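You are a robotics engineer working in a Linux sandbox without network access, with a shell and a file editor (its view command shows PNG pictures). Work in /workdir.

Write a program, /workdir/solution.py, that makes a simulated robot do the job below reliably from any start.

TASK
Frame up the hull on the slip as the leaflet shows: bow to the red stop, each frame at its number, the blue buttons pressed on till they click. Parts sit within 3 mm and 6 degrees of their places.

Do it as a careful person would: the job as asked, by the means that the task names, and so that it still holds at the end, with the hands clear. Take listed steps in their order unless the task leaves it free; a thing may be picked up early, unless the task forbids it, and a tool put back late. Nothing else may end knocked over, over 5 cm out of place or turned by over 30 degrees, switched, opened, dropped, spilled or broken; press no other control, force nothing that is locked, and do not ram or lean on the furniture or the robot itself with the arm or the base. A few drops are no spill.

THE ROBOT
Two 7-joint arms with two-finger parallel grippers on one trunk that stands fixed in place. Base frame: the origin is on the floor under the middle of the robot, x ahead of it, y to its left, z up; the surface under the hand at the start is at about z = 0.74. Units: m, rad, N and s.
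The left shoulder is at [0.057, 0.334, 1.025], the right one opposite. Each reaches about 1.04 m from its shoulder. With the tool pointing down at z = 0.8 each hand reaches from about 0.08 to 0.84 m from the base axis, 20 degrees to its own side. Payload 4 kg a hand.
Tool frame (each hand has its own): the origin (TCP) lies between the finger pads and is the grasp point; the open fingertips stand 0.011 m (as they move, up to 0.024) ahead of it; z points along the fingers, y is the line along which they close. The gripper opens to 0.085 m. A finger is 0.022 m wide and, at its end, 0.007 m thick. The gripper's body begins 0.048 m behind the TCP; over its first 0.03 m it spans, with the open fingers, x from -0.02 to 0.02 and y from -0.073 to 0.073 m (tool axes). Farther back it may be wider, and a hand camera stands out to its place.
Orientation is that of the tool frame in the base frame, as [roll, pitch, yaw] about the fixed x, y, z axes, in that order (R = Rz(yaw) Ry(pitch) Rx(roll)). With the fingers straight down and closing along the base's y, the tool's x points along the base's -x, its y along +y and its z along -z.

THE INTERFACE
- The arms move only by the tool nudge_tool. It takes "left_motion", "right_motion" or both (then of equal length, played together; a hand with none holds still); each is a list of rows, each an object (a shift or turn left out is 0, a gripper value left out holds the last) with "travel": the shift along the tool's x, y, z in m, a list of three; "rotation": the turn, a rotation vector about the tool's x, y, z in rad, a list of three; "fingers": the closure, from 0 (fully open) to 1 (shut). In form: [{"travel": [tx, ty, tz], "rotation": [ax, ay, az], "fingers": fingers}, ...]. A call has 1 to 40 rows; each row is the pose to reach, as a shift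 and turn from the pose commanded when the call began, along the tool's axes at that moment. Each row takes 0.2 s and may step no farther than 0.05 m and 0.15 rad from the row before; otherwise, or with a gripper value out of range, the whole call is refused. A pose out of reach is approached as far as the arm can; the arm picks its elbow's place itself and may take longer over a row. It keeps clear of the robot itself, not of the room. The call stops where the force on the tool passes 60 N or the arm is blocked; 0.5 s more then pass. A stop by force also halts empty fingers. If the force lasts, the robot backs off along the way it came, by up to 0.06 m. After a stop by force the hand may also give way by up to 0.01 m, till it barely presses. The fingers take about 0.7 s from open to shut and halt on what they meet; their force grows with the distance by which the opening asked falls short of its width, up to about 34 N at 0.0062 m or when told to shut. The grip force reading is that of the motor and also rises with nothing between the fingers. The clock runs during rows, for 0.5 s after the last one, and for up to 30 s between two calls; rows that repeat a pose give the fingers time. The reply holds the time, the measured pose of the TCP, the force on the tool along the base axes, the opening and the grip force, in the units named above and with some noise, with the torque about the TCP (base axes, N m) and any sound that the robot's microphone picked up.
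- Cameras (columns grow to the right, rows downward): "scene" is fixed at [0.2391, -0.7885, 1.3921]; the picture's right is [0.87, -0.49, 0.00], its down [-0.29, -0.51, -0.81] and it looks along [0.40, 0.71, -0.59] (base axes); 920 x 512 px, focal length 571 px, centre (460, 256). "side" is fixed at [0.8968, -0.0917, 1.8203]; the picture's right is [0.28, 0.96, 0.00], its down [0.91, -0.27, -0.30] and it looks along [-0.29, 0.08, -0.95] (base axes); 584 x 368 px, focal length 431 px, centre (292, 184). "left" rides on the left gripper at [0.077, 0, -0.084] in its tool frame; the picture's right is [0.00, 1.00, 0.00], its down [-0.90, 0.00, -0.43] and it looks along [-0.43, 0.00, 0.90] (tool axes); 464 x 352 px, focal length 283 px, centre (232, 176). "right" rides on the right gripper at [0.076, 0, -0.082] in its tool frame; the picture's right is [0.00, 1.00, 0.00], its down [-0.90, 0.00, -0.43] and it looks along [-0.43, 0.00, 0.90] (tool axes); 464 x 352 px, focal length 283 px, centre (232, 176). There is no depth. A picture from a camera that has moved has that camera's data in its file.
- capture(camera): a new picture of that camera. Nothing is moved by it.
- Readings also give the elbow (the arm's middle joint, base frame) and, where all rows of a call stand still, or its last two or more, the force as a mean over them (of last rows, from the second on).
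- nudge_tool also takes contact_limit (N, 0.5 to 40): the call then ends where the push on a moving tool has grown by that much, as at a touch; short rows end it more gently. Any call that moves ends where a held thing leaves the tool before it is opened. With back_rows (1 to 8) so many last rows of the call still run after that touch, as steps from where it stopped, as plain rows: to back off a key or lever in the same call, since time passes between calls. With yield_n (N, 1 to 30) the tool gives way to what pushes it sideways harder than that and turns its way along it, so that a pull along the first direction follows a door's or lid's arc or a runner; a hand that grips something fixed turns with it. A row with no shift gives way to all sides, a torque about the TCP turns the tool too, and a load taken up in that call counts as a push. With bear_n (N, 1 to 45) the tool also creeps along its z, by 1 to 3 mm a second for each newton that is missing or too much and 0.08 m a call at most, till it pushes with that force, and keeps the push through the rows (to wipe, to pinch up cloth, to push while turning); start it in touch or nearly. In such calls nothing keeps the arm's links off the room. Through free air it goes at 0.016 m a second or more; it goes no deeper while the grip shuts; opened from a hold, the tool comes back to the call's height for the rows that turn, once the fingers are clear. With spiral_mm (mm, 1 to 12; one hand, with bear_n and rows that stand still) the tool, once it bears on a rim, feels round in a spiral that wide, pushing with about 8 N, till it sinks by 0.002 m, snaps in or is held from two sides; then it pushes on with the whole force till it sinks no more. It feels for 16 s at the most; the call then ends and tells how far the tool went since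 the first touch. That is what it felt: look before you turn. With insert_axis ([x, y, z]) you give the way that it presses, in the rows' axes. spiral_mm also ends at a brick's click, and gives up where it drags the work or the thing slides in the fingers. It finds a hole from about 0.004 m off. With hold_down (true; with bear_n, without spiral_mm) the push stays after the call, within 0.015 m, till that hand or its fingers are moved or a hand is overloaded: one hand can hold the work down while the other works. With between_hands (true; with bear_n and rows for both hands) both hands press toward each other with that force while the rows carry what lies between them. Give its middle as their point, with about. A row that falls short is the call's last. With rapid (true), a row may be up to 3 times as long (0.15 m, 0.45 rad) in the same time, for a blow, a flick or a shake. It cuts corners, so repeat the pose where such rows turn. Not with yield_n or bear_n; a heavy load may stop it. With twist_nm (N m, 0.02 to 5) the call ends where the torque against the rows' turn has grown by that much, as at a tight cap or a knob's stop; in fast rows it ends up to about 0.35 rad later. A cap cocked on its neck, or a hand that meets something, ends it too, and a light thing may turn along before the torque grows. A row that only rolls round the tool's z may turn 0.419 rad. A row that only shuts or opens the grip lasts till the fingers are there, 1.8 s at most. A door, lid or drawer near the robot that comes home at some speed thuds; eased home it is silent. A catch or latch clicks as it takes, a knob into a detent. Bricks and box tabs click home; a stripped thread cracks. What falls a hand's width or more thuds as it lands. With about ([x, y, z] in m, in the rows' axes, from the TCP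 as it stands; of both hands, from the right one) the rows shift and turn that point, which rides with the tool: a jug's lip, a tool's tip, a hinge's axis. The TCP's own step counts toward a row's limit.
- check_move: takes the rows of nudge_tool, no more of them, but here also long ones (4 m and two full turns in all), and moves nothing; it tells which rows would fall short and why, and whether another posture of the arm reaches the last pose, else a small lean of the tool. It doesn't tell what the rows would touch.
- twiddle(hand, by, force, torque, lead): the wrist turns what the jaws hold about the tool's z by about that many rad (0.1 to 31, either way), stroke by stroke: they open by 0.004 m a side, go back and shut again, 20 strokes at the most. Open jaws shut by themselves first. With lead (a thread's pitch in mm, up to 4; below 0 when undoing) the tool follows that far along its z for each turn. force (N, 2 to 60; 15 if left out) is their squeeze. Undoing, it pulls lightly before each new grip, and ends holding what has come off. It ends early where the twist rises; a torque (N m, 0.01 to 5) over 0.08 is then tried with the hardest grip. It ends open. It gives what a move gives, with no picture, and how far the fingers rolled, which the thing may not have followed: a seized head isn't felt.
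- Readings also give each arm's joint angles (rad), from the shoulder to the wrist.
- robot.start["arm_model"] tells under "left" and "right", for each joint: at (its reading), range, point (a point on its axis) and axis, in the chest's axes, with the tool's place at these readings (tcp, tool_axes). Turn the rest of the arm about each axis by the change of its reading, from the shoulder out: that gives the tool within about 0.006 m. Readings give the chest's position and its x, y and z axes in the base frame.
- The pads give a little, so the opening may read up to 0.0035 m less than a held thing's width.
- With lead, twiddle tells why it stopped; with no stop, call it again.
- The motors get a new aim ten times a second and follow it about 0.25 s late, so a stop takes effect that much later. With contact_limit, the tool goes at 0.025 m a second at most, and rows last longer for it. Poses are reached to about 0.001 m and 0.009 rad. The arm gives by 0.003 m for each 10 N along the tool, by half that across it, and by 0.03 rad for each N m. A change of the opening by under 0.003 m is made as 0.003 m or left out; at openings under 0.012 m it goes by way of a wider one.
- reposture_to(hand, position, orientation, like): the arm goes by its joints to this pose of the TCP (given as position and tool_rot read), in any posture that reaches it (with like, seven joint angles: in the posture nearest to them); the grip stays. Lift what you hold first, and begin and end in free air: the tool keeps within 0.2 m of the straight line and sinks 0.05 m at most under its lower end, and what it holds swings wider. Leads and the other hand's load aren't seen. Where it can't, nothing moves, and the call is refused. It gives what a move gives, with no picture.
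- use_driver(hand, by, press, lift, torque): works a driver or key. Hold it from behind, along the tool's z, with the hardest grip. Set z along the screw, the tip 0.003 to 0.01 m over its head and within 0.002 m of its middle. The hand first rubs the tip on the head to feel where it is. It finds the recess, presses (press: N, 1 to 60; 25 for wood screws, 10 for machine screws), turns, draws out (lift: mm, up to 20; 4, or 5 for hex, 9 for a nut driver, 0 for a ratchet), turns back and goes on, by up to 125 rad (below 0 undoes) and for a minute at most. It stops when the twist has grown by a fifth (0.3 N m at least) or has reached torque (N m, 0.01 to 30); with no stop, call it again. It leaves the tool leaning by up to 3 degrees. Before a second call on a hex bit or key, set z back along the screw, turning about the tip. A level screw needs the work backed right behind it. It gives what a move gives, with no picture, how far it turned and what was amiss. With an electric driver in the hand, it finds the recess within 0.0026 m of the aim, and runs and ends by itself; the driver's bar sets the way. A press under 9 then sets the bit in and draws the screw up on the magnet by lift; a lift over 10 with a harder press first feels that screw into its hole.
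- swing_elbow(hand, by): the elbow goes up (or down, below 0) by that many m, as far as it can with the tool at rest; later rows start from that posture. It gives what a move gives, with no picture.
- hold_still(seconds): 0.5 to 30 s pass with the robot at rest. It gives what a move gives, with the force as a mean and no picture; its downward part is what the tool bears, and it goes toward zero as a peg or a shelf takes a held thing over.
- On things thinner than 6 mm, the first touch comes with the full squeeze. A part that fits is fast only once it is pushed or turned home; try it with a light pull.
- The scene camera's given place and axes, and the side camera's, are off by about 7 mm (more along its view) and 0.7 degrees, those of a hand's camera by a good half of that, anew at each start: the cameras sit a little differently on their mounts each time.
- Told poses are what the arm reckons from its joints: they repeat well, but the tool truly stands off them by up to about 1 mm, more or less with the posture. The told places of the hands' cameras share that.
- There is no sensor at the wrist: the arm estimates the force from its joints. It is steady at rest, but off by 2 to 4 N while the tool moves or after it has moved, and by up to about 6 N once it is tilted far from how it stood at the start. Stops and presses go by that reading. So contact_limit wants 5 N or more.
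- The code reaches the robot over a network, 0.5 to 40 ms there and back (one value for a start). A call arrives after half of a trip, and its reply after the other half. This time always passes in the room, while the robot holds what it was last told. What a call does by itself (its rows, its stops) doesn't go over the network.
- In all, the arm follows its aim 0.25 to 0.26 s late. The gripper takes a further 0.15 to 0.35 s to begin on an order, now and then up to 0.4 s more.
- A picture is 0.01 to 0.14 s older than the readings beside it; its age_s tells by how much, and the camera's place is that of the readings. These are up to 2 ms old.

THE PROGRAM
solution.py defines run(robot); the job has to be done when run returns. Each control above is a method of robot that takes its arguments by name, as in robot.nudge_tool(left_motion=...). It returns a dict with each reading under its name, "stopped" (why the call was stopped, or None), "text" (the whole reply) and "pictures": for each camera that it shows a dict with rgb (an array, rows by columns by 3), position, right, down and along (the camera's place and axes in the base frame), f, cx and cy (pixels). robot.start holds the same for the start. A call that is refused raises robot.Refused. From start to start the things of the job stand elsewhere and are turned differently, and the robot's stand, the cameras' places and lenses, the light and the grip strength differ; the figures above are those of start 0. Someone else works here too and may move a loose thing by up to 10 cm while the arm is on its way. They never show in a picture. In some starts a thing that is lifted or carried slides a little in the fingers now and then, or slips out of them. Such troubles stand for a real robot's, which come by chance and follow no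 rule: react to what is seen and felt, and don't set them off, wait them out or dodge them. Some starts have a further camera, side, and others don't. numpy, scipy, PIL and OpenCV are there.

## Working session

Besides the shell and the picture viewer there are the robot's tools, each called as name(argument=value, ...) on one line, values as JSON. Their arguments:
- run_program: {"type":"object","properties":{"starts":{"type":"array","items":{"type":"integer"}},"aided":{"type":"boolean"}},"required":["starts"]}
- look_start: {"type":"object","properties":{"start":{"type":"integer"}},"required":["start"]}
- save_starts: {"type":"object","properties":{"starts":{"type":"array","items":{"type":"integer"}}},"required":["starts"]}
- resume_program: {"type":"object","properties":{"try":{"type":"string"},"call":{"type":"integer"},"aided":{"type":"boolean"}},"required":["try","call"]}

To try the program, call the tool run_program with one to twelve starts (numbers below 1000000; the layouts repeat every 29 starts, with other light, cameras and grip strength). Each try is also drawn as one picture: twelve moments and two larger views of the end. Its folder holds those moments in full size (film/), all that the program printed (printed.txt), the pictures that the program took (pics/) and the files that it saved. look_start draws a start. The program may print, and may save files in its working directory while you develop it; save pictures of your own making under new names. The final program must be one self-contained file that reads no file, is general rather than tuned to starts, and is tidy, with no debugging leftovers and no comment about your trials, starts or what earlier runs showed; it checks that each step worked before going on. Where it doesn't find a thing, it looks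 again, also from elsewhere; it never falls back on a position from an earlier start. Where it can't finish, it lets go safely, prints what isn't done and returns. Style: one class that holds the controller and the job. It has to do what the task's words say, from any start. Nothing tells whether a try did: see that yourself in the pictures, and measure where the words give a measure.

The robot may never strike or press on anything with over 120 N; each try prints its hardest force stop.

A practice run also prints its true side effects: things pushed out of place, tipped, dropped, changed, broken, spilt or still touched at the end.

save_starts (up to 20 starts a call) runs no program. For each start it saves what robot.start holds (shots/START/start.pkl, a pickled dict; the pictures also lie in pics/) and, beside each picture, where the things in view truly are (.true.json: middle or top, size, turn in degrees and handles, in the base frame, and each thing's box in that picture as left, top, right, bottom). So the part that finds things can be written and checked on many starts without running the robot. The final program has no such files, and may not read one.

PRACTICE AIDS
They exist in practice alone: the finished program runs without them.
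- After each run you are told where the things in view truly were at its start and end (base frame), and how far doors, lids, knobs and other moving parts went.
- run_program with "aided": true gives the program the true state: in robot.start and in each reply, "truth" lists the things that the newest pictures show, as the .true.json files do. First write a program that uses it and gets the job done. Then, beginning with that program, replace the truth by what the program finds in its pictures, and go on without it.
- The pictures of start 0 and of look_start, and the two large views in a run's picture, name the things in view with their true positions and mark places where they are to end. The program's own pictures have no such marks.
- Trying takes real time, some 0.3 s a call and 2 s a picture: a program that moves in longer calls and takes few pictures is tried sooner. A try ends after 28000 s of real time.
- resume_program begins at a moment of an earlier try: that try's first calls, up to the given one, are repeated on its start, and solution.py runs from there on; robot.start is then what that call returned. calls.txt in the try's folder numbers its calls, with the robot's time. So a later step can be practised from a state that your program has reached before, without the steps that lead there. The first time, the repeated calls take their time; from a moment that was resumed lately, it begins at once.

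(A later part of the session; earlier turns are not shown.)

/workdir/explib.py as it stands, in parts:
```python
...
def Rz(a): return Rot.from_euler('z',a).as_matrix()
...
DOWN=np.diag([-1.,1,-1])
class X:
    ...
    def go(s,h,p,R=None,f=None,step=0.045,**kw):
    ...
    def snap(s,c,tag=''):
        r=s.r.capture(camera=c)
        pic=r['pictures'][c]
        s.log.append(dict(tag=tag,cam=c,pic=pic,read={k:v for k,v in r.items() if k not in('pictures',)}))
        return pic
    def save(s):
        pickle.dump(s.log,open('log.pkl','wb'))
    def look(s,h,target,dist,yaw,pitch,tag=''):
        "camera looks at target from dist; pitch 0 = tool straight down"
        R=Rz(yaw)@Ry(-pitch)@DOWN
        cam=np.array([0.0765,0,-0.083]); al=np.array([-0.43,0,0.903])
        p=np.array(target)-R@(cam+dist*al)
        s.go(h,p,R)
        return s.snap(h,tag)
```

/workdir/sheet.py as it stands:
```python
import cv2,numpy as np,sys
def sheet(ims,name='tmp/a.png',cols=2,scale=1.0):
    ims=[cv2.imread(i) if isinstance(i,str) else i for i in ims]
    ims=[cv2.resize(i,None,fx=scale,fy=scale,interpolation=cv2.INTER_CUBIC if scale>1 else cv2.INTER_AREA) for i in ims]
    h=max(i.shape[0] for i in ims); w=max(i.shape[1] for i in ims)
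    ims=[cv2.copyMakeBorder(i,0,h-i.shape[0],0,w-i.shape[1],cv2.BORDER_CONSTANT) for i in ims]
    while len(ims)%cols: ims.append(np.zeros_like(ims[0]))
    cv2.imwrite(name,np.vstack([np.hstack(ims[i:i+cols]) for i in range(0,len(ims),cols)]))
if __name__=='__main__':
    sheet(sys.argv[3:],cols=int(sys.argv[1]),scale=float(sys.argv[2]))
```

View /workdir/tmp/a.png

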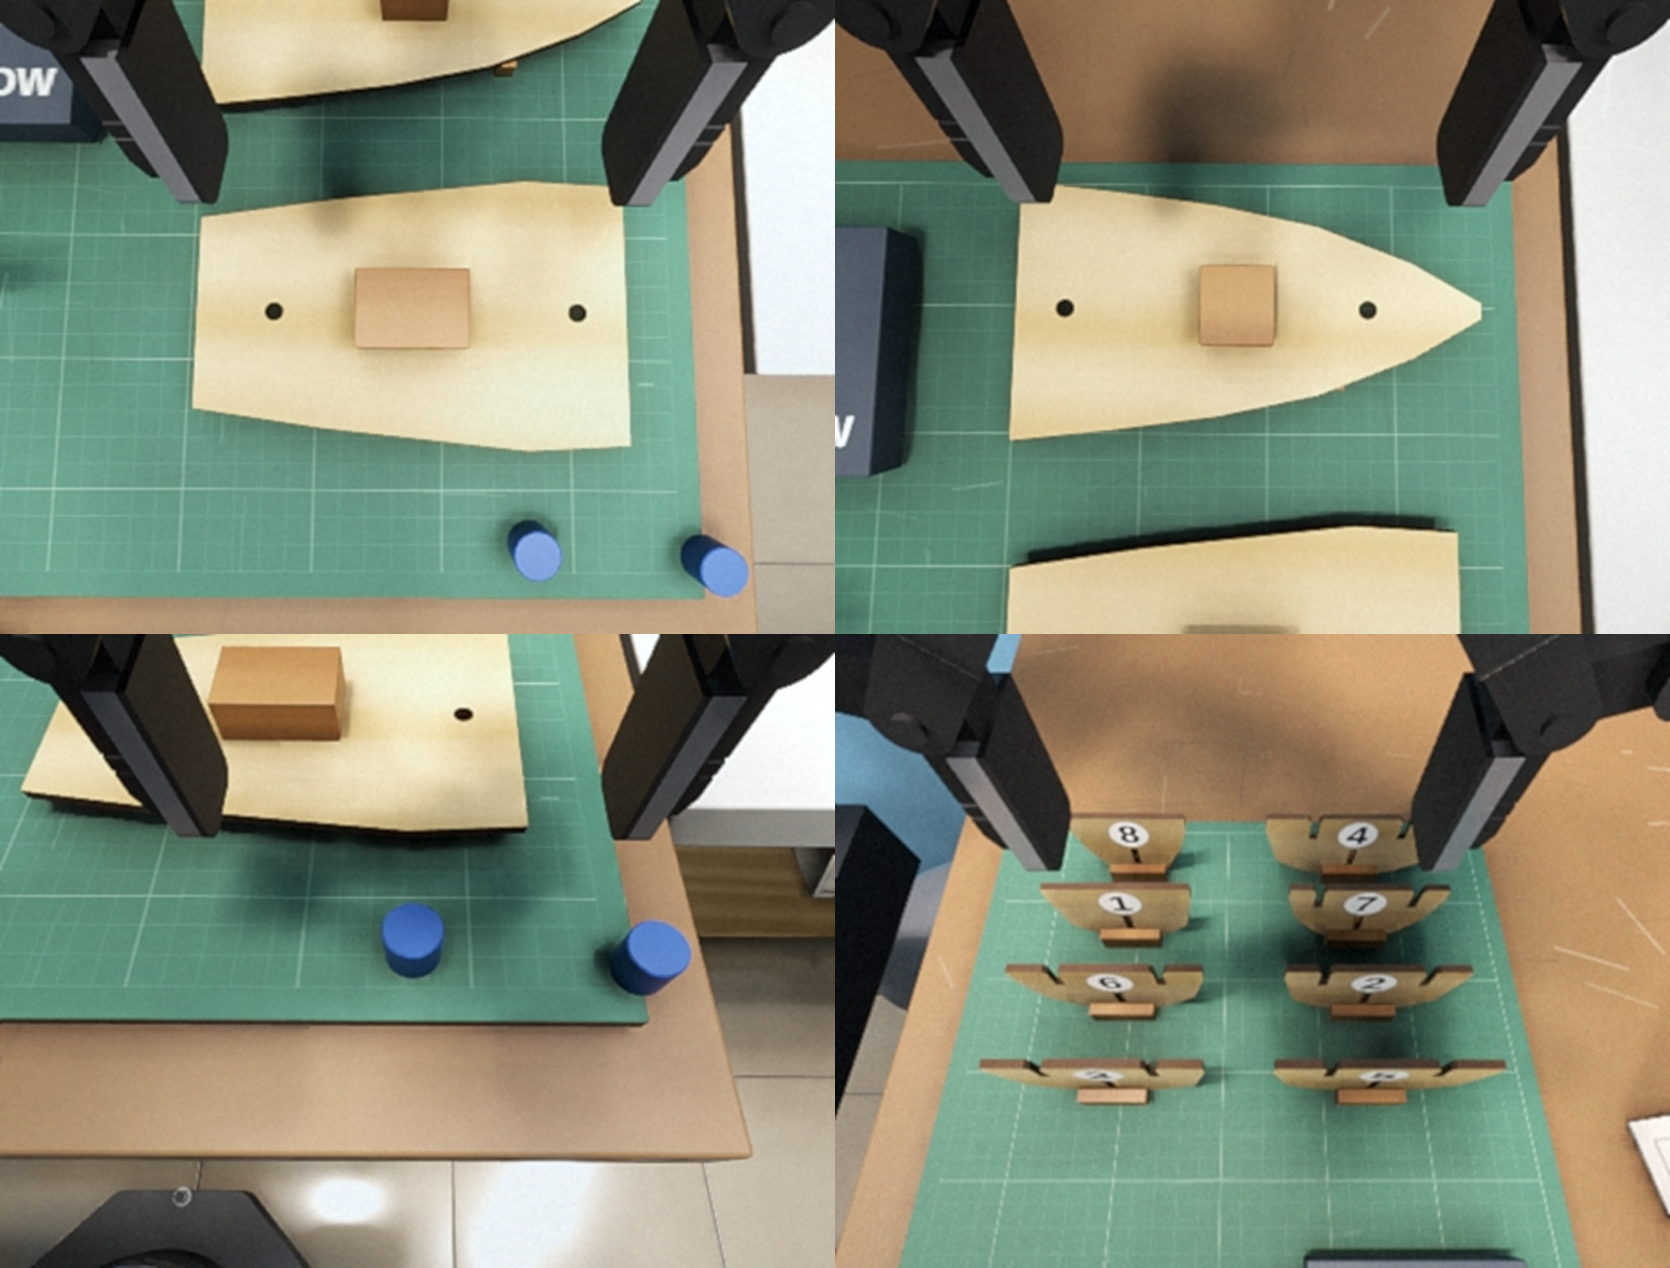

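View /workdir/tmp/b.png

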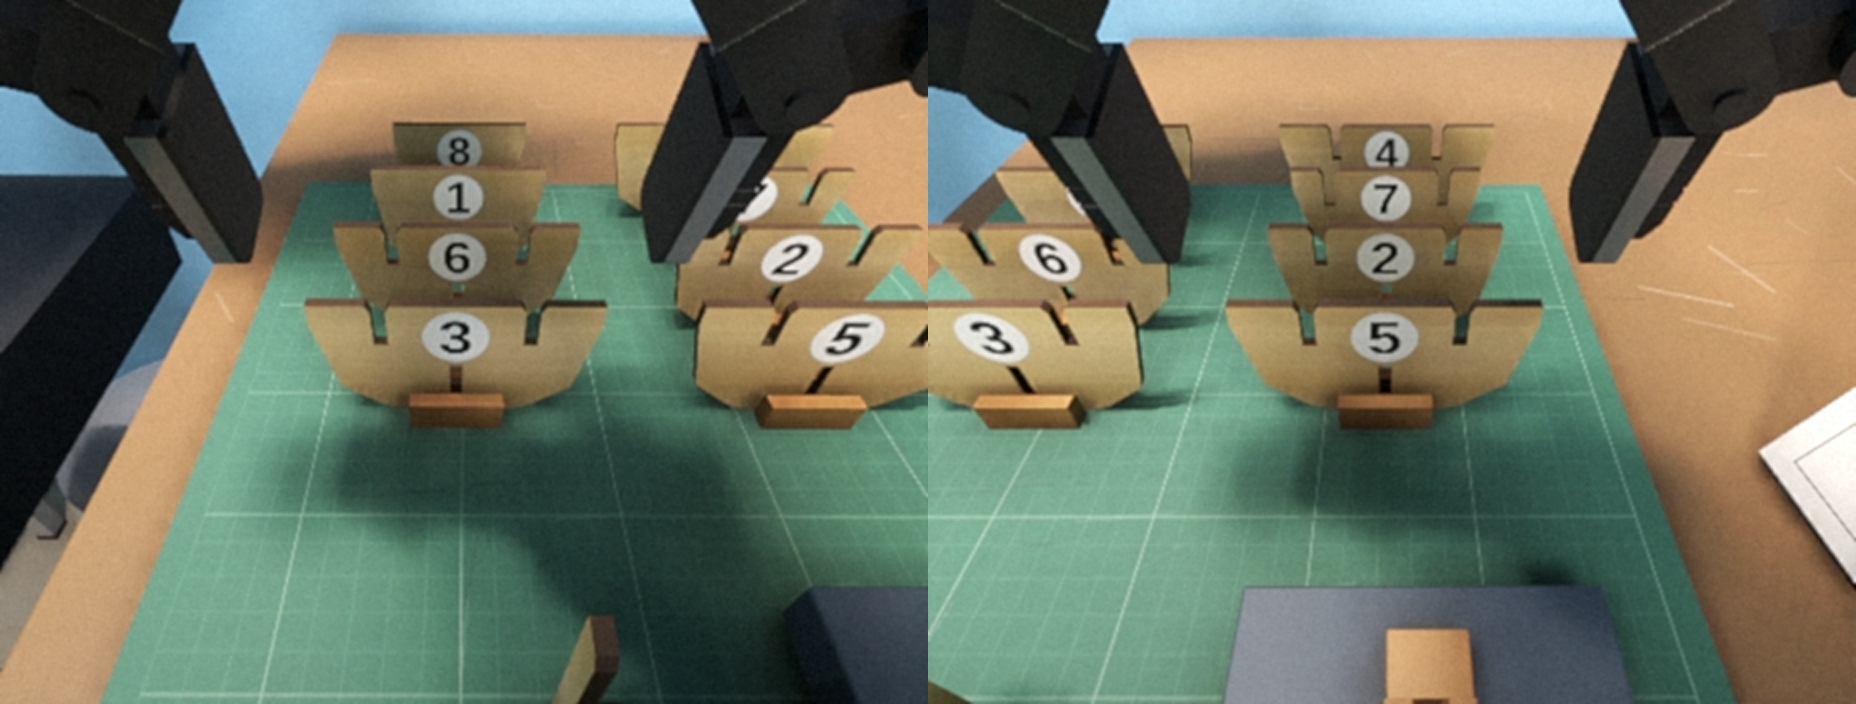

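View /workdir/tmp/c.png

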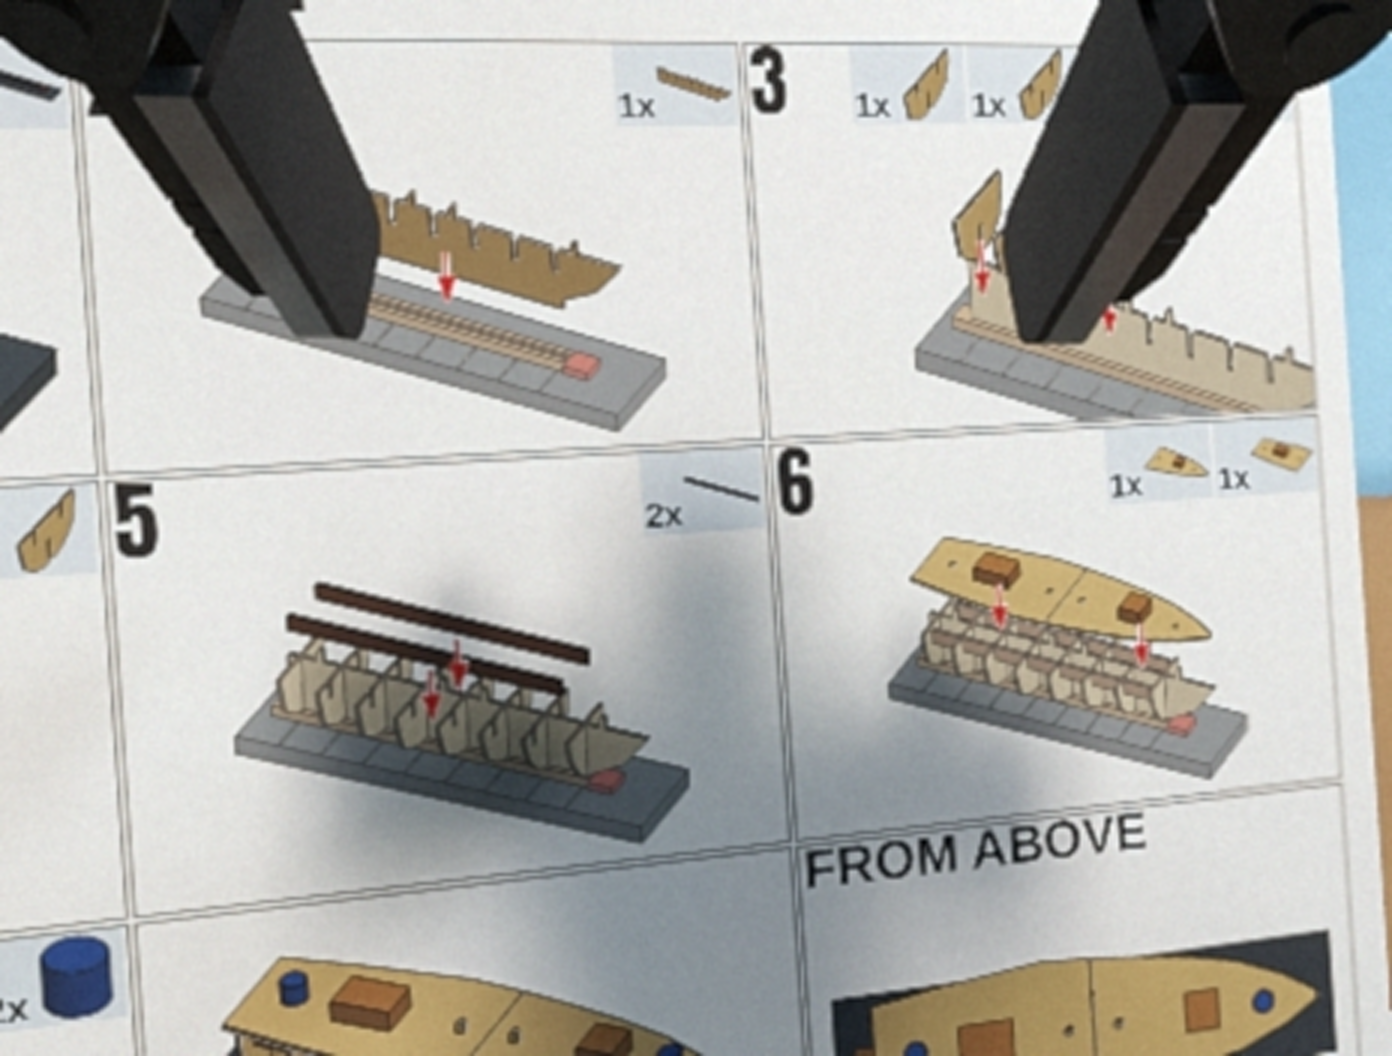

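```bash
cd /workdir; cat > ba.py <<'E'
import numpy as np, cv2, pickle
from scipy.spatial.transform import Rotation as Rot
from scipy.optimize import least_squares
def camof(p):
    R=np.array([p['right'],p['down'],p['along']],float).T
    U,_,V=np.linalg.svd(R); return np.array(p['position'],float),U@V
def corrected(p,d):
    t,R=camof(p); return t+R@d[:3], R@Rot.from_rotvec(d[3:6]).as_matrix()
def rays(p,d,uv):
    t,R=corrected(p,d)
    f=p['f']*(1+(d[6] if len(d)>6 else 0))
    x=(uv-[p['cx']-0.5,p['cy']-0.5])/f
    if len(d)>7: x=x*(1+d[7]*(x**2).sum(1))[:,None]
    v=np.c_[x,np.ones(len(x))]@R.T
    return t,v/np.linalg.norm(v,axis=1)[:,None]
def rect(p,d,o,ex,ey,xr,yr,res):
    t,R=corrected(p,d)
    xs=np.arange(xr[0],xr[1],res); ys=np.arange(yr[0],yr[1],res)
    X,Y=np.meshgrid(xs,ys)
    P=(np.array(o)+X[...,None]*np.array(ex)+Y[...,None]*np.array(ey)-t)@R
    u=P[...,0]/P[...,2]*p['f']+p['cx']-0.5; v=P[...,1]/P[...,2]*p['f']+p['cy']-0.5
    u[P[...,2]<0]=-10
    return cv2.remap(np.ascontiguousarray(p['rgb'][...,::-1]),u.astype('f'),v.astype('f'),cv2.INTER_CUBIC)
def matches(pics):
    sift=cv2.SIFT_create(contrastThreshold=0.015)
    F=[]
    for p in pics:
        g=cv2.cvtColor(p['rgb'],cv2.COLOR_RGB2GRAY)
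        m=np.ones(g.shape,np.uint8); m[225:]=0; m[225:,150:314]=1
        k,de=sift.detectAndCompute(g,m)
        F.append((np.array([x.pt for x in k])-0.25,de))
    M=[]
    bf=cv2.BFMatcher()
    for i in range(len(pics)):
        for j in range(i):
            mm=[a for a,b in bf.knnMatch(F[i][1],F[j][1],k=2) if a.distance<0.75*b.distance]
            if len(mm)<5: continue
            a=F[i][0][[m.queryIdx for m in mm]]; b=F[j][0][[m.trainIdx for m in mm]]
            M.append([i,j,a,b])
    return M
def resid(pics,M,d,pts=False):
    out=[];PP=[]
    for i,j,a,b in M:
        t1,v1=rays(pics[i],d,a); t2,v2=rays(pics[j],d,b)
        n=np.cross(v1,v2); s=np.linalg.norm(n,axis=1)
        l1=(np.cross(t2-t1,v2)*n).sum(1)/s**2; l2=(np.cross(t2-t1,v1)*n).sum(1)/s**2
        out.append((n@(t2-t1))/s/np.maximum(0.05,np.hypot(l1,l2))*283+ (l1<0.08)*50+(l1>0.7)*50); PP.append(t1+v1*l1[:,None])
    return (out,PP) if pts else np.concatenate(out)
def calib(pics,n=6):
    M=matches(pics); d=np.zeros(n)
    for thr in (8,3,1.2,1.0):
        r,_=resid(pics,M,d,True)
        M2=[[i,j,a[abs(x)<thr],b[abs(x)<thr]] for (i,j,a,b),x in zip(M,r) if (abs(x)<thr).sum()>=5]
        s=least_squares(lambda d:resid(pics,M2,d),d,loss='soft_l1',f_scale=0.3,x_scale=1e-3); d=s.x
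    C=np.linalg.inv(s.jac.T@s.jac)*0.3**2
    print('n',len(s.fun),'rms',s.fun.std(),'d',np.round(d*1000,2),'sd',np.round(np.sqrt(np.diag(C))*1000,2))
    return d,M2
if __name__=='__main__':
    L=pickle.load(open('runs/004_start8/log.pkl','rb'))
    pics=[l['pic'] for l in L if l['cam']=='right']
    print({k:v for k,v in pics[0].items() if k!='rgb'}); print(L[0]['read'].keys())
    for n in (6,8):
        d,M=calib(pics,n)
        P=np.vstack(resid(pics,M,d,True)[1]); h,e=np.histogram(P[:,2],np.arange(0.73,0.79,0.001)); print([(round(a,3),int(b)) for a,b in zip(e,h) if b>8])
    for l in L:
        t,R=camof(l['pic']); h=l['cam']; Rt=Rot.from_euler('xyz',l['read'][h+'_tool_rot']).as_matrix()
        print(h,np.round(Rt.T@(t-l['read'][h+'_position']),4),np.round(Rot.from_matrix(Rt.T@R).as_rotvec(),4))
E
python3 ba.py
```

```text
{'position': array([0.4691, 0.1288, 0.9652]), 'right': array([4.e-04, 1.e+00, 6.e-04]), 'down': array([ 9.953e-01, -5.000e-04,  9.690e-02]), 'along': array([ 9.690e-02,  5.000e-04, -9.953e-01]), 'f': 282.6, 'cx': 232.0, 'cy': 176.0, 'age_s': 0.088}
dict_keys(['stopped', 'text', 'taken', 'truth'])
n 349 rms 0.32057730017215075 d [-75.3   -3.95   5.67 -12.07  -6.49  -5.25] sd [17.53  0.84  0.28  2.15  1.06  0.27]
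[(np.float64(0.747), 9), (np.float64(0.766), 11), (np.float64(0.767), 48), (np.float64(0.768), 82)]
n 352 rms 0.3298555475608324 d [ -5.93  -3.7    3.54 -15.45  -5.6   -4.76   9.94  -2.04] sd [18.41  0.99  0.41  2.21  1.14  0.28  0.    2.18]
[(np.float64(0.746), 9), (np.float64(0.763), 9), (np.float64(0.767), 42), (np.float64(0.768), 87), (np.float64(0.769), 14)]Traceback (most recent call last):
  File "/workdir/ba.py", line 66, in <module>
    t,R=camof(l['pic']); h=l['cam']; Rt=Rot.from_euler('xyz',l['read'][h+'_tool_rot']).as_matrix()
                                                             ~~~~~~~~~^^^^^^^^^^^^^^^
KeyError: 'right_tool_rot'
```

```bash
cd /workdir; python3 - <<'E'
s=open('explib.py').read()
s=s.replace("read={k:v for k,v in r.items() if k not in('pictures',)})","read={k:v for k,v in s.last.items() if k not in('pictures','truth')},truth=r.get('truth'))")
s+='''    def grip(s,h,gap):
        f=float(np.clip(1-gap/0.085,0,1))
        s.last=s.r.nudge_tool(**{h+'_motion':[dict(fingers=f)]*3})
        print('grip',h,gap,f,s.last[h+'_finger_gap'],s.last[h+'_grip_force'],s.last['stopped'])
'''
open('explib.py','w').write(s)
E
cat explib.py > solution.py; cat >> solution.py <<'E'
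def run(robot):
    x=X(robot)
    d=np.radians
    x.go('left',[0.45,0.40,1.05],DOWN)
    x.go('right',[0.45,-0.05,0.97],DOWN)
    c=[0.487,-0.05,0.775]
    for yaw,pitch in ((0,-20),(0,10),(45,-10),(90,-25),(90,10),(135,-10),(180,-20),(180,-5)):
        x.look('right',c,0.22,d(yaw),d(pitch),'cal')
    x.go('right',[0.45,-0.2,0.97],Rz(d(90))@DOWN)
    x.go('right',[0.40,-0.3,0.97],DOWN)
    c=[0.487,0.08,0.775]
    x.go('left',[0.45,0.2,0.97],DOWN)
    for yaw,pitch in ((0,-20),(0,10),(45,-10),(90,-25),(135,-10),(180,-20),(180,-5),(225,-10),(270,-25),(270,10)):
        x.look('left',c,0.22,d(yaw),d(pitch),'cal')
    x.go('left',[0.45,0.25,0.95],Rz(d(135))@DOWN)
    x.go('left',[0.353,0.278,0.9],DOWN)
    for g in (0.085,0.06,0.04,0.03,0.02,0.0,0.02):
        x.grip('left',g); x.snap('left','finger')
    x.go('left',[0.353,0.278,0.84],DOWN)
    x.go('left',[0.353,0.278,0.808],DOWN,contact_limit=8)
    x.snap('left','pre')
    x.grip('left',0)
    x.snap('left','held')
    x.go('left',[0.353,0.278,0.88],DOWN)
    x.snap('left','held')
    x.go('left',[0.45,0.15,1.03],DOWN)
    x.go('right',[0.45,-0.15,1.03],Rz(d(90))@DOWN)
    x.look('right',[0.45,0.15,1.0],0.185,d(90),d(64),'frameside')
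    x.go('right',[0.45,-0.05,1.03])
    x.go('left',[0.45,0.15,1.03],Rz(d(90))@DOWN)
    x.look('right',[0.45,0.15,1.03],0.2,d(90),d(64),'gripside')
    x.go('right',[0.45,-0.05,1.03])
    x.go('left',[0.45,0.15,1.03],Rz(d(179))@DOWN)
    x.look('right',[0.45,0.15,1.0],0.185,d(90),d(64),'frameback')
    x.go('right',[0.45,-0.15,1.03])
    x.go('left',[0.353,0.278,0.9],Rz(d(90))@DOWN)
    x.go('left',[0.353,0.278,0.84],DOWN)
    x.go('left',[0.353,0.278,0.808],DOWN,contact_limit=8)
    x.grip('left',0.02)
    x.go('left',[0.353,0.278,0.95],DOWN)
    x.go('left',[0.45,0.15,1.03],Rz(d(90))@DOWN)
    x.look('right',[0.45,0.15,1.03],0.2,d(90),d(64),'gripside20')
    x.grip('left',0.05); x.snap('right','gripside50')
    x.grip('left',0.085); x.snap('right','gripside85')
    x.go('right',[0.45,-0.15,1.03])
    x.go('right',[0.40,-0.3,0.97],DOWN)
    x.save()
E
```

```text
(no output)
```

run_program(starts=[8])

```text
start 8: the program ran to its end; ended at 95 s after 91 calls; force stops 0; side effects: none; picture: runs/005_start8/film.png
truly, at the start (base frame, m): building slip middle [0.487, 0.015, 0.763], turned -90.0 degrees; keel middle [0.379, 0.012, 0.785], turned -90.0 degrees; hull frame middle [0.353, 0.364, 0.773], turned -90.0 degrees; hull frame middle [0.477, 0.321, 0.773], turned -90.0 degrees; hull frame middle [0.353, 0.278, 0.773], turned -90.0 degrees; hull frame middle [0.477, 0.407, 0.773], turned -90.0 degrees; hull frame middle [0.477, 0.278, 0.773], turned -90.0 degrees; hull frame middle [0.353, 0.321, 0.773], turned -90.0 degrees; hull frame middle [0.477, 0.364, 0.773], turned -90.0 degrees; hull frame middle [0.353, 0.407, 0.773], turned -90.0 degrees; stringer middle [0.278, -0.042, 0.756], turned -108.0 degrees; stringer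 middle [0.339, 0.02, 0.756], turned -90.0 degrees; aft deck middle [0.373, -0.303, 0.765], turned -90.0 degrees; fore deck middle [0.503, -0.307, 0.765], turned -90.0 degrees; deck button middle [0.286, -0.348, 0.755], turned -16.0 degrees; deck button middle [0.281, -0.414, 0.755], turned -41.0 degrees
truly, at the end (base frame, m): building slip middle [0.487, 0.015, 0.763], turned -90.0 degrees; keel middle [0.379, 0.012, 0.785], turned -90.0 degrees; hull frame middle [0.353, 0.364, 0.773], turned -90.0 degrees; hull frame middle [0.477, 0.321, 0.773], turned -90.0 degrees; hull frame middle [0.352, 0.278, 0.773], turned -90.0 degrees; hull frame middle [0.477, 0.407, 0.773], turned -90.0 degrees; hull frame middle [0.477, 0.278, 0.773], turned -90.0 degrees; hull frame middle [0.353, 0.321, 0.773], turned -90.0 degrees; hull frame middle [0.477, 0.364, 0.773], turned -90.0 degrees; hull frame middle [0.353, 0.407, 0.773], turned -90.0 degrees; stringer middle [0.278, -0.042, 0.756], turned -108.0 degrees; stringer middle [0.339, 0.02, 0.756], turned -90.0 degrees; aft deck middle [0.373, -0.303, 0.765], turned -90.0 degrees; fore deck middle [0.503, -0.307, 0.765], turned -90.0 degrees; deck button middle [0.286, -0.348, 0.755], turned -16.0 degrees; deck button middle [0.281, -0.414, 0.755], turned -41.0 degrees
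 q [-0.08, 1.812, -2.534, 1.871, 1.649, 1.536, 3.06]
go right [ 0.45 -0.05  1.03] err [ 0.4 91.2 -0.2] [ 0.     0.001 -0.   ] None [] F [-1.5, -3.0, -2.6] q [-0.091, 1.826, -2.56, 1.887, 1.641, 1.562, 3.065]
go left [0.45 0.15 1.03] err [0.5 0.3 0.2] [-0.005  0.004 -0.003] None [] F [-2.6, -1.1, 0.2] q [0.307, 0.316, -0.161, 1.534, 0.045, 1.297, 1.103]
go right [0.45   0.0581 1.0642] err [  0.1 -13.3 -25.5] [-0.077  0.016 -0.019] None [] F [-0.5, -2.1, -2.4] q [-0.098, 1.81, -2.546, 1.883, 1.634, 1.529, 3.06]
go right [ 0.45 -0.05  1.03] err [ 0.8 83.3  5.7] [ 0.002 -0.    -0.009] None [] F [0.4, -2.2, -1.8] q [-0.075, 1.847, -2.62, 1.904, 1.655, 1.604, 3.06]
go left [0.45 0.15 1.03] err [0.  0.1 0.3] [-0.001 -0.001  0.003] None [] F [-1.2, 0.7, 1.6] q [0.541, 0.304, 0.152, 1.548, -0.047, 1.292, -0.368]
go right [0.45   0.0731 1.0341] err [  0.4 -34.8   1.8] [-0.068  0.015 -0.026] None [] F [-0.8, -2.3, -3.7] q [-0.108, 1.829, -2.559, 1.904, 1.639, 1.534, 3.058]
go right [ 0.45 -0.15  1.03] err [ -0.3 177.8   4.6] [ 0.     0.001 -0.   ] None [] F [-1.6, -2.0, -2.8] q [-0.101, 1.85, -2.606, 1.918, 1.641, 1.583, 3.061]
go left [0.353 0.278 0.9  ] err [-0.5  0.  -0.4] [ 0.002 -0.004 -0.004] None [] F [-1.2, 0.4, -0.9] q [0.133, 0.194, -0.049, 2.192, 0.017, 0.752, 1.384]
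go left [0.353 0.278 0.84 ] err [ 0.3 -0.3  0.2] [-0.002  0.003  0.008] None [] F [-0.5, 0.5, 1.6] q [-0.113, 0.37, -0.356, 2.264, 0.241, 0.546, 2.707]
go left [0.353 0.278 0.808] err [-0.5 -0.2  0.7] [ 0.006 -0.005 -0.   ] None [] F [-0.4, -0.6, 2.0] q [-0.044, 0.449, -0.286, 2.309, 0.325, 0.415, 2.627]
grip left 0.02 0.7647058823529411 0.0198 0.1 None
go left [0.353 0.278 0.95 ] err [1.  0.8 0.1] [-0.    -0.002  0.002] None [] F [-1.6, -0.1, -0.5] q [-0.26, 0.127, -0.473, 2.08, 0.072, 0.946, 2.89]
go left [0.45 0.15 1.03] err [ 0.5  0.3 -0.6] [ 0.     0.008 -0.001] None [] F [-1.8, -1.3, 1.2] q [0.209, 0.332, -0.302, 1.529, 0.098, 1.302, 1.051]
go right [0.45   0.0581 1.0642] err [ -0.7 -22.  -21.9] [-0.051  0.02  -0.019] None [] F [-1.7, -2.8, -2.9] q [-0.108, 1.831, -2.578, 1.901, 1.625, 1.536, 3.065]
grip left 0.05 0.4117647058823529 0.0499 0.0 None
grip left 0.085 0.0 0.0848 0.0 None
go right [ 0.45 -0.15  1.03] err [ -0.9 175.7  10.9] [ 0.     0.001 -0.007] None [] F [-1.7, -0.1, -2.3] q [-0.079, 1.862, -2.656, 1.918, 1.648, 1.614, 3.06]
go right [ 0.4  -0.3   0.97] err [ 0.  -0.5  0.7] [0.001 0.004 0.001] None [] F [-1.2, 1.8, 0.7] q [-0.778, 1.075, -1.939, 1.908, 0.974, 1.714, 1.874]
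```

```bash
cd /workdir; cut -c1-210 runs/005_start8/printed.txt | head -58; python3 - <<'E'
from sheet import *
import pickle
L=pickle.load(open('runs/005_start8/log.pkl','rb'))
g=lambda t:[l['pic']['rgb'][::-1,::-1,::-1].copy() for l in L if l['tag']==t]
sheet(g('frameside')+g('frameback')+g('gripside')+g('gripside20')+g('gripside50')+g('gripside85')+g('pre')+g('held'),cols=3,scale=1.3)
E
```

```text
go left [0.45 0.4  1.05] err [-0.8 -0.1  0.7] [-0.002  0.    -0.001] None [] F [-2.6, -0.3, 0.4] q [-0.826, 0.328, -0.876, 1.576, 0.255, 1.358, 3.063]
go right [ 0.45 -0.05  0.97] err [0.2 0.6 0.1] [-0.002  0.002  0.   ] None [] F [-0.2, 0.7, -0.3] q [0.312, 0.524, -0.492, 1.478, 0.257, 1.208, 2.302]
go right [ 0.5095 -0.05    0.8899] err [0.8 0.4 0.5] [ 0.002 -0.002  0.005] None [] F [-1.1, -1.0, 0.3] q [0.265, 0.946, -0.487, 1.018, 0.188, 1.538, 2.489]
go right [ 0.4491 -0.05    0.8858] err [-0.4 -0.9 -1.2] [ 0.     0.002 -0.009] None [] F [0.5, 0.7, -0.9] q [0.387, 0.541, -0.445, 1.778, 0.489, 0.798, 2.04]
go right [ 0.4886 -0.0484  0.892 ] err [-0.6  0.2  0.4] [0.004 0.001 0.003] None [] F [-0.4, 0.8, -0.1] q [0.257, 0.846, -0.689, 1.272, 0.501, 1.375, 2.974]
go right [ 0.487  -0.0175  0.8875] err [ 0.2 -9.6  2. ] [ 0.077 -0.033 -0.253] None [] F [-0.6, 0.5, -0.6] q [0.284, 1.321, -1.578, 1.091, 1.347, 2.049, 3.065]
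go right [ 0.487  -0.0879  0.8858] err [-1.3 23.5  0.8] [-0.209  0.011 -0.106] None [] F [1.0, 0.8, -0.1] q [0.023, 1.511, -2.011, 1.499, 1.534, 2.049, 3.061]
go right [ 0.4854 -0.0484  0.892 ] err [ -0.7 -15.6  -5.4] [ 0.134  0.048 -0.89 ] None [] F [1.8, 0.3, 0.8] q [0.024, 1.51, -2.009, 1.503, 1.532, 2.049, 3.056]
go right [ 0.4645 -0.05    0.8899] err [ 19.2 -13.9  -3.2] [ 0.261  0.236 -1.653] None [] F [1.3, -0.2, 1.3] q [0.024, 1.51, -2.009, 1.504, 1.531, 2.047, 3.061]
go right [ 0.495  -0.05    0.8918] err [-12.7 -13.6  -5.2] [ 0.048  0.031 -1.659] None [] F [0.7, 1.3, 0.1] q [0.024, 1.508, -2.007, 1.517, 1.534, 2.046, 3.061]
go right [ 0.45 -0.2   0.97] err [ 18.6  85.4 -52.4] [-0.021 -0.012 -0.064] None [] F [0.0, 1.7, -0.6] q [-0.103, 1.447, -2.04, 1.628, 1.415, 2.049, 3.06]
go right [ 0.4  -0.3   0.97] err [-0.6  0.6  0.1] [-0.006  0.003 -0.002] None [] F [-0.8, 0.8, -0.8] q [-0.792, 1.03, -1.895, 1.908, 0.951, 1.665, 1.906]
go left [0.45 0.2  0.97] err [ 0.  -0.4 -0.6] [ 0.004  0.002 -0.002] None [] F [0.1, 1.4, 2.0] q [-0.271, 0.452, -0.848, 1.707, 0.368, 1.154, 2.459]
go left [0.5095 0.08   0.8899] err [0.1 0.1 0.3] [ 0.002 -0.002  0.003] None [] F [-1.5, 0.6, 2.1] q [0.115, 0.972, -0.737, 1.086, 0.375, 1.541, 2.395]
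go left [0.4491 0.08   0.8858] err [0.  0.  0.8] [-0.008  0.002  0.   ] None [] F [-1.2, -1.1, 0.7] q [0.152, 0.564, -0.7, 1.836, 0.653, 0.826, 1.948]
go left [0.4886 0.0816 0.892 ] err [ 0.2  0.  -0.9] [ 0.005  0.    -0.   ] None [] F [-1.6, -1.2, 0.6] q [0.058, 0.724, -0.634, 1.492, 0.267, 1.086, 1.655]
go left [0.487  0.1125 0.8875] err [0.7 0.2 1.3] [ 0.     0.001 -0.001] None [] F [-2.1, -0.3, -2.0] q [-0.229, 0.623, -0.639, 1.801, -0.096, 0.688, 1.351]
go left [0.4854 0.0816 0.892 ] err [-0.2 -0.1 -0.6] [-0.003 -0.008 -0.001] None [] F [-1.9, 0.0, 1.3] q [0.415, 0.492, -0.113, 1.775, 0.01, 0.702, 0.269]
go left [0.4645 0.08   0.8899] err [ 0.  -0.3  0.4] [-0.003  0.007  0.004] None [] F [-1.5, -1.3, 0.6] q [0.953, 0.433, 0.356, 1.962, 0.117, 0.497, -0.747]
go left [0.495  0.08   0.8918] err [-0.9  0.2 -0.6] [ 0.007 -0.007 -0.004] None [] F [-0.7, -0.3, 1.0] q [0.679, 0.555, 0.19, 1.644, -0.063, 0.873, -0.475]
go left [0.4854 0.0784 0.892 ] err [-0.  -0.2 -0. ] [0.003 0.002 0.005] None [] F [-0.7, 0.1, 0.5] q [0.937, 0.6, 0.468, 1.625, -0.108, 0.934, -1.276]
go left [0.487  0.0475 0.8875] err [-0.2 -0.   0.6] [-0.     0.    -0.002] None [] F [0.2, 1.2, 0.5] q [1.112, 0.915, 0.735, 1.213, -0.19, 1.412, -2.056]
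go left [0.487  0.1179 0.8858] err [ 0.1  0.3 -0.4] [-0.003 -0.     0.003] None [] F [-1.1, -0.7, 1.6] q [0.696, 0.559, 0.517, 1.742, -0.555, 0.934, -1.484]
go left [0.45 0.25 0.95] err [ 1.   0.  -0.1] [-0.003  0.003 -0.006] None [] F [-2.3, -0.2, 0.0] q [0.237, 0.318, 0.054, 1.806, -0.023, 1.019, 0.616]
go left [0.353 0.278 0.9  ] err [0.6 0.  0. ] [ 0.004 -0.    -0.002] None [] F [-0.9, 0.3, 0.0] q [-0.154, 0.22, -0.384, 2.176, 0.124, 0.764, 2.833]
grip left 0.085 0.0 0.0851 0.1 None
grip left 0.06 0.2941176470588236 0.0605 0.2 None
grip left 0.04 0.5294117647058824 0.0403 0.1 None
grip left 0.03 0.6470588235294118 0.0304 0.2 None
grip left 0.02 0.7647058823529411 0.0205 0.0 None
grip left 0.0 1.0 0.0 27.9 None
grip left 0.02 0.7647058823529411 0.0198 0.0 None
go left [0.353 0.278 0.84 ] err [-0.7 -0.1 -0.4] [0.004 0.002 0.   ] None [] F [0.0, -2.0, -0.7] q [-0.091, 0.367, -0.333, 2.269, 0.234, 0.539, 2.717]
go left [0.353 0.278 0.808] err [0.4 0.1 0.3] [-0.006  0.002  0.   ] None [] F [-0.5, -0.2, 1.4] q [-0.058, 0.45, -0.286, 2.302, 0.291, 0.421, 2.672]
grip left 0 1.0 0.0038 34.9 None
go left [0.353 0.278 0.88 ] err [-0.7  0.   0.5] [ 0.002 -0.004 -0.002] None [] F [-0.9, -0.1, -0.8] q [-0.133, 0.26, -0.367, 2.215, 0.148, 0.686, 2.806]
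go left [0.45 0.15 1.03] err [ 0.6  0.3 -0.5] [0.004 0.004 0.002] None [] F [-0.7, 1.2, -2.2] q [0.115, 0.347, -0.442, 1.525, 0.152, 1.307, 2.566]
go right [ 0.45 -0.15  1.03] err [ -4.6 -12.5  -4.6] [ 0.009 -0.001 -0.131] None [] F [-1.1, 0.5, -0.5] q [-0.248, 1.197, -2.091, 1.562, 1.152, 2.047, 3.061]
go right [0.45   0.0731 1.0341] err [  1.3 -20.8  -2.6] [-0.098  0.017 -0.017] None [] F [-2.1, -3.1, -2.9] q [-0.08, 1.812, -2.534, 1.871, 1.649, 1.536, 3.06]
go right [ 0.45 -0.05  1.03] err [ 0.4 91.2 -0.2] [ 0.     0.001 -0.   ] None [] F [-1.5, -3.0, -2.6] q [-0.091, 1.826, -2.56, 1.887, 1.641, 1.562, 3.065]
go left [0.45 0.15 1.03] err [0.5 0.3 0.2] [-0.005  0.004 -0.003] None [] F [-2.6, -1.1, 0.2] q [0.307, 0.316, -0.161, 1.534, 0.045, 1.297, 1.103]
go right [0.45   0.0581 1.0642] err [  0.1 -13.3 -25.5] [-0.077  0.016 -0.019] None [] F [-0.5, -2.1, -2.4] q [-0.098, 1.81, -2.546, 1.883, 1.634, 1.529, 3.06]
go right [ 0.45 -0.05  1.03] err [ 0.8 83.3  5.7] [ 0.002 -0.    -0.009] None [] F [0.4, -2.2, -1.8] q [-0.075, 1.847, -2.62, 1.904, 1.655, 1.604, 3.06]
go left [0.45 0.15 1.03] err [0.  0.1 0.3] [-0.001 -0.001  0.003] None [] F [-1.2, 0.7, 1.6] q [0.541, 0.304, 0.152, 1.548, -0.047, 1.292, -0.368]
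go right [0.45   0.0731 1.0341] err [  0.4 -34.8   1.8] [-0.068  0.015 -0.026] None [] F [-0.8, -2.3, -3.7] q [-0.108, 1.829, -2.559, 1.904, 1.639, 1.534, 3.058]
go right [ 0.45 -0.15  1.03] err [ -0.3 177.8   4.6] [ 0.     0.001 -0.   ] None [] F [-1.6, -2.0, -2.8] q [-0.101, 1.85, -2.606, 1.918, 1.641, 1.583, 3.061]
go left [0.353 0.278 0.9  ] err [-0.5  0.  -0.4] [ 0.002 -0.004 -0.004] None [] F [-1.2, 0.4, -0.9] q [0.133, 0.194, -0.049, 2.192, 0.017, 0.752, 1.384]
go left [0.353 0.278 0.84 ] err [ 0.3 -0.3  0.2] [-0.002  0.003  0.008] None [] F [-0.5, 0.5, 1.6] q [-0.113, 0.37, -0.356, 2.264, 0.241, 0.546, 2.707]
go left [0.353 0.278 0.808] err [-0.5 -0.2  0.7] [ 0.006 -0.005 -0.   ] None [] F [-0.4, -0.6, 2.0] q [-0.044, 0.449, -0.286, 2.309, 0.325, 0.415, 2.627]
grip left 0.02 0.7647058823529411 0.0198 0.1 None
go left [0.353 0.278 0.95 ] err [1.  0.8 0.1] [-0.    -0.002  0.002] None [] F [-1.6, -0.1, -0.5] q [-0.26, 0.127, -0.473, 2.08, 0.072, 0.946, 2.89]
go left [0.45 0.15 1.03] err [ 0.5  0.3 -0.6] [ 0.     0.008 -0.001] None [] F [-1.8, -1.3, 1.2] q [0.209, 0.332, -0.302, 1.529, 0.098, 1.302, 1.051]
go right [0.45   0.0581 1.0642] err [ -0.7 -22.  -21.9] [-0.051  0.02  -0.019] None [] F [-1.7, -2.8, -2.9] q [-0.108, 1.831, -2.578, 1.901, 1.625, 1.536, 3.065]
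grip left 0.05 0.4117647058823529 0.0499 0.0 None
grip left 0.085 0.0 0.0848 0.0 None
go right [ 0.45 -0.15  1.03] err [ -0.9 175.7  10.9] [ 0.     0.001 -0.007] None [] F [-1.7, -0.1, -2.3] q [-0.079, 1.862, -2.656, 1.918, 1.648, 1.614, 3.06]
go right [ 0.4  -0.3   0.97] err [ 0.  -0.5  0.7] [0.001 0.004 0.001] None [] F [-1.2, 1.8, 0.7] q [-0.778, 1.075, -1.939, 1.908, 0.974, 1.714, 1.874]
```

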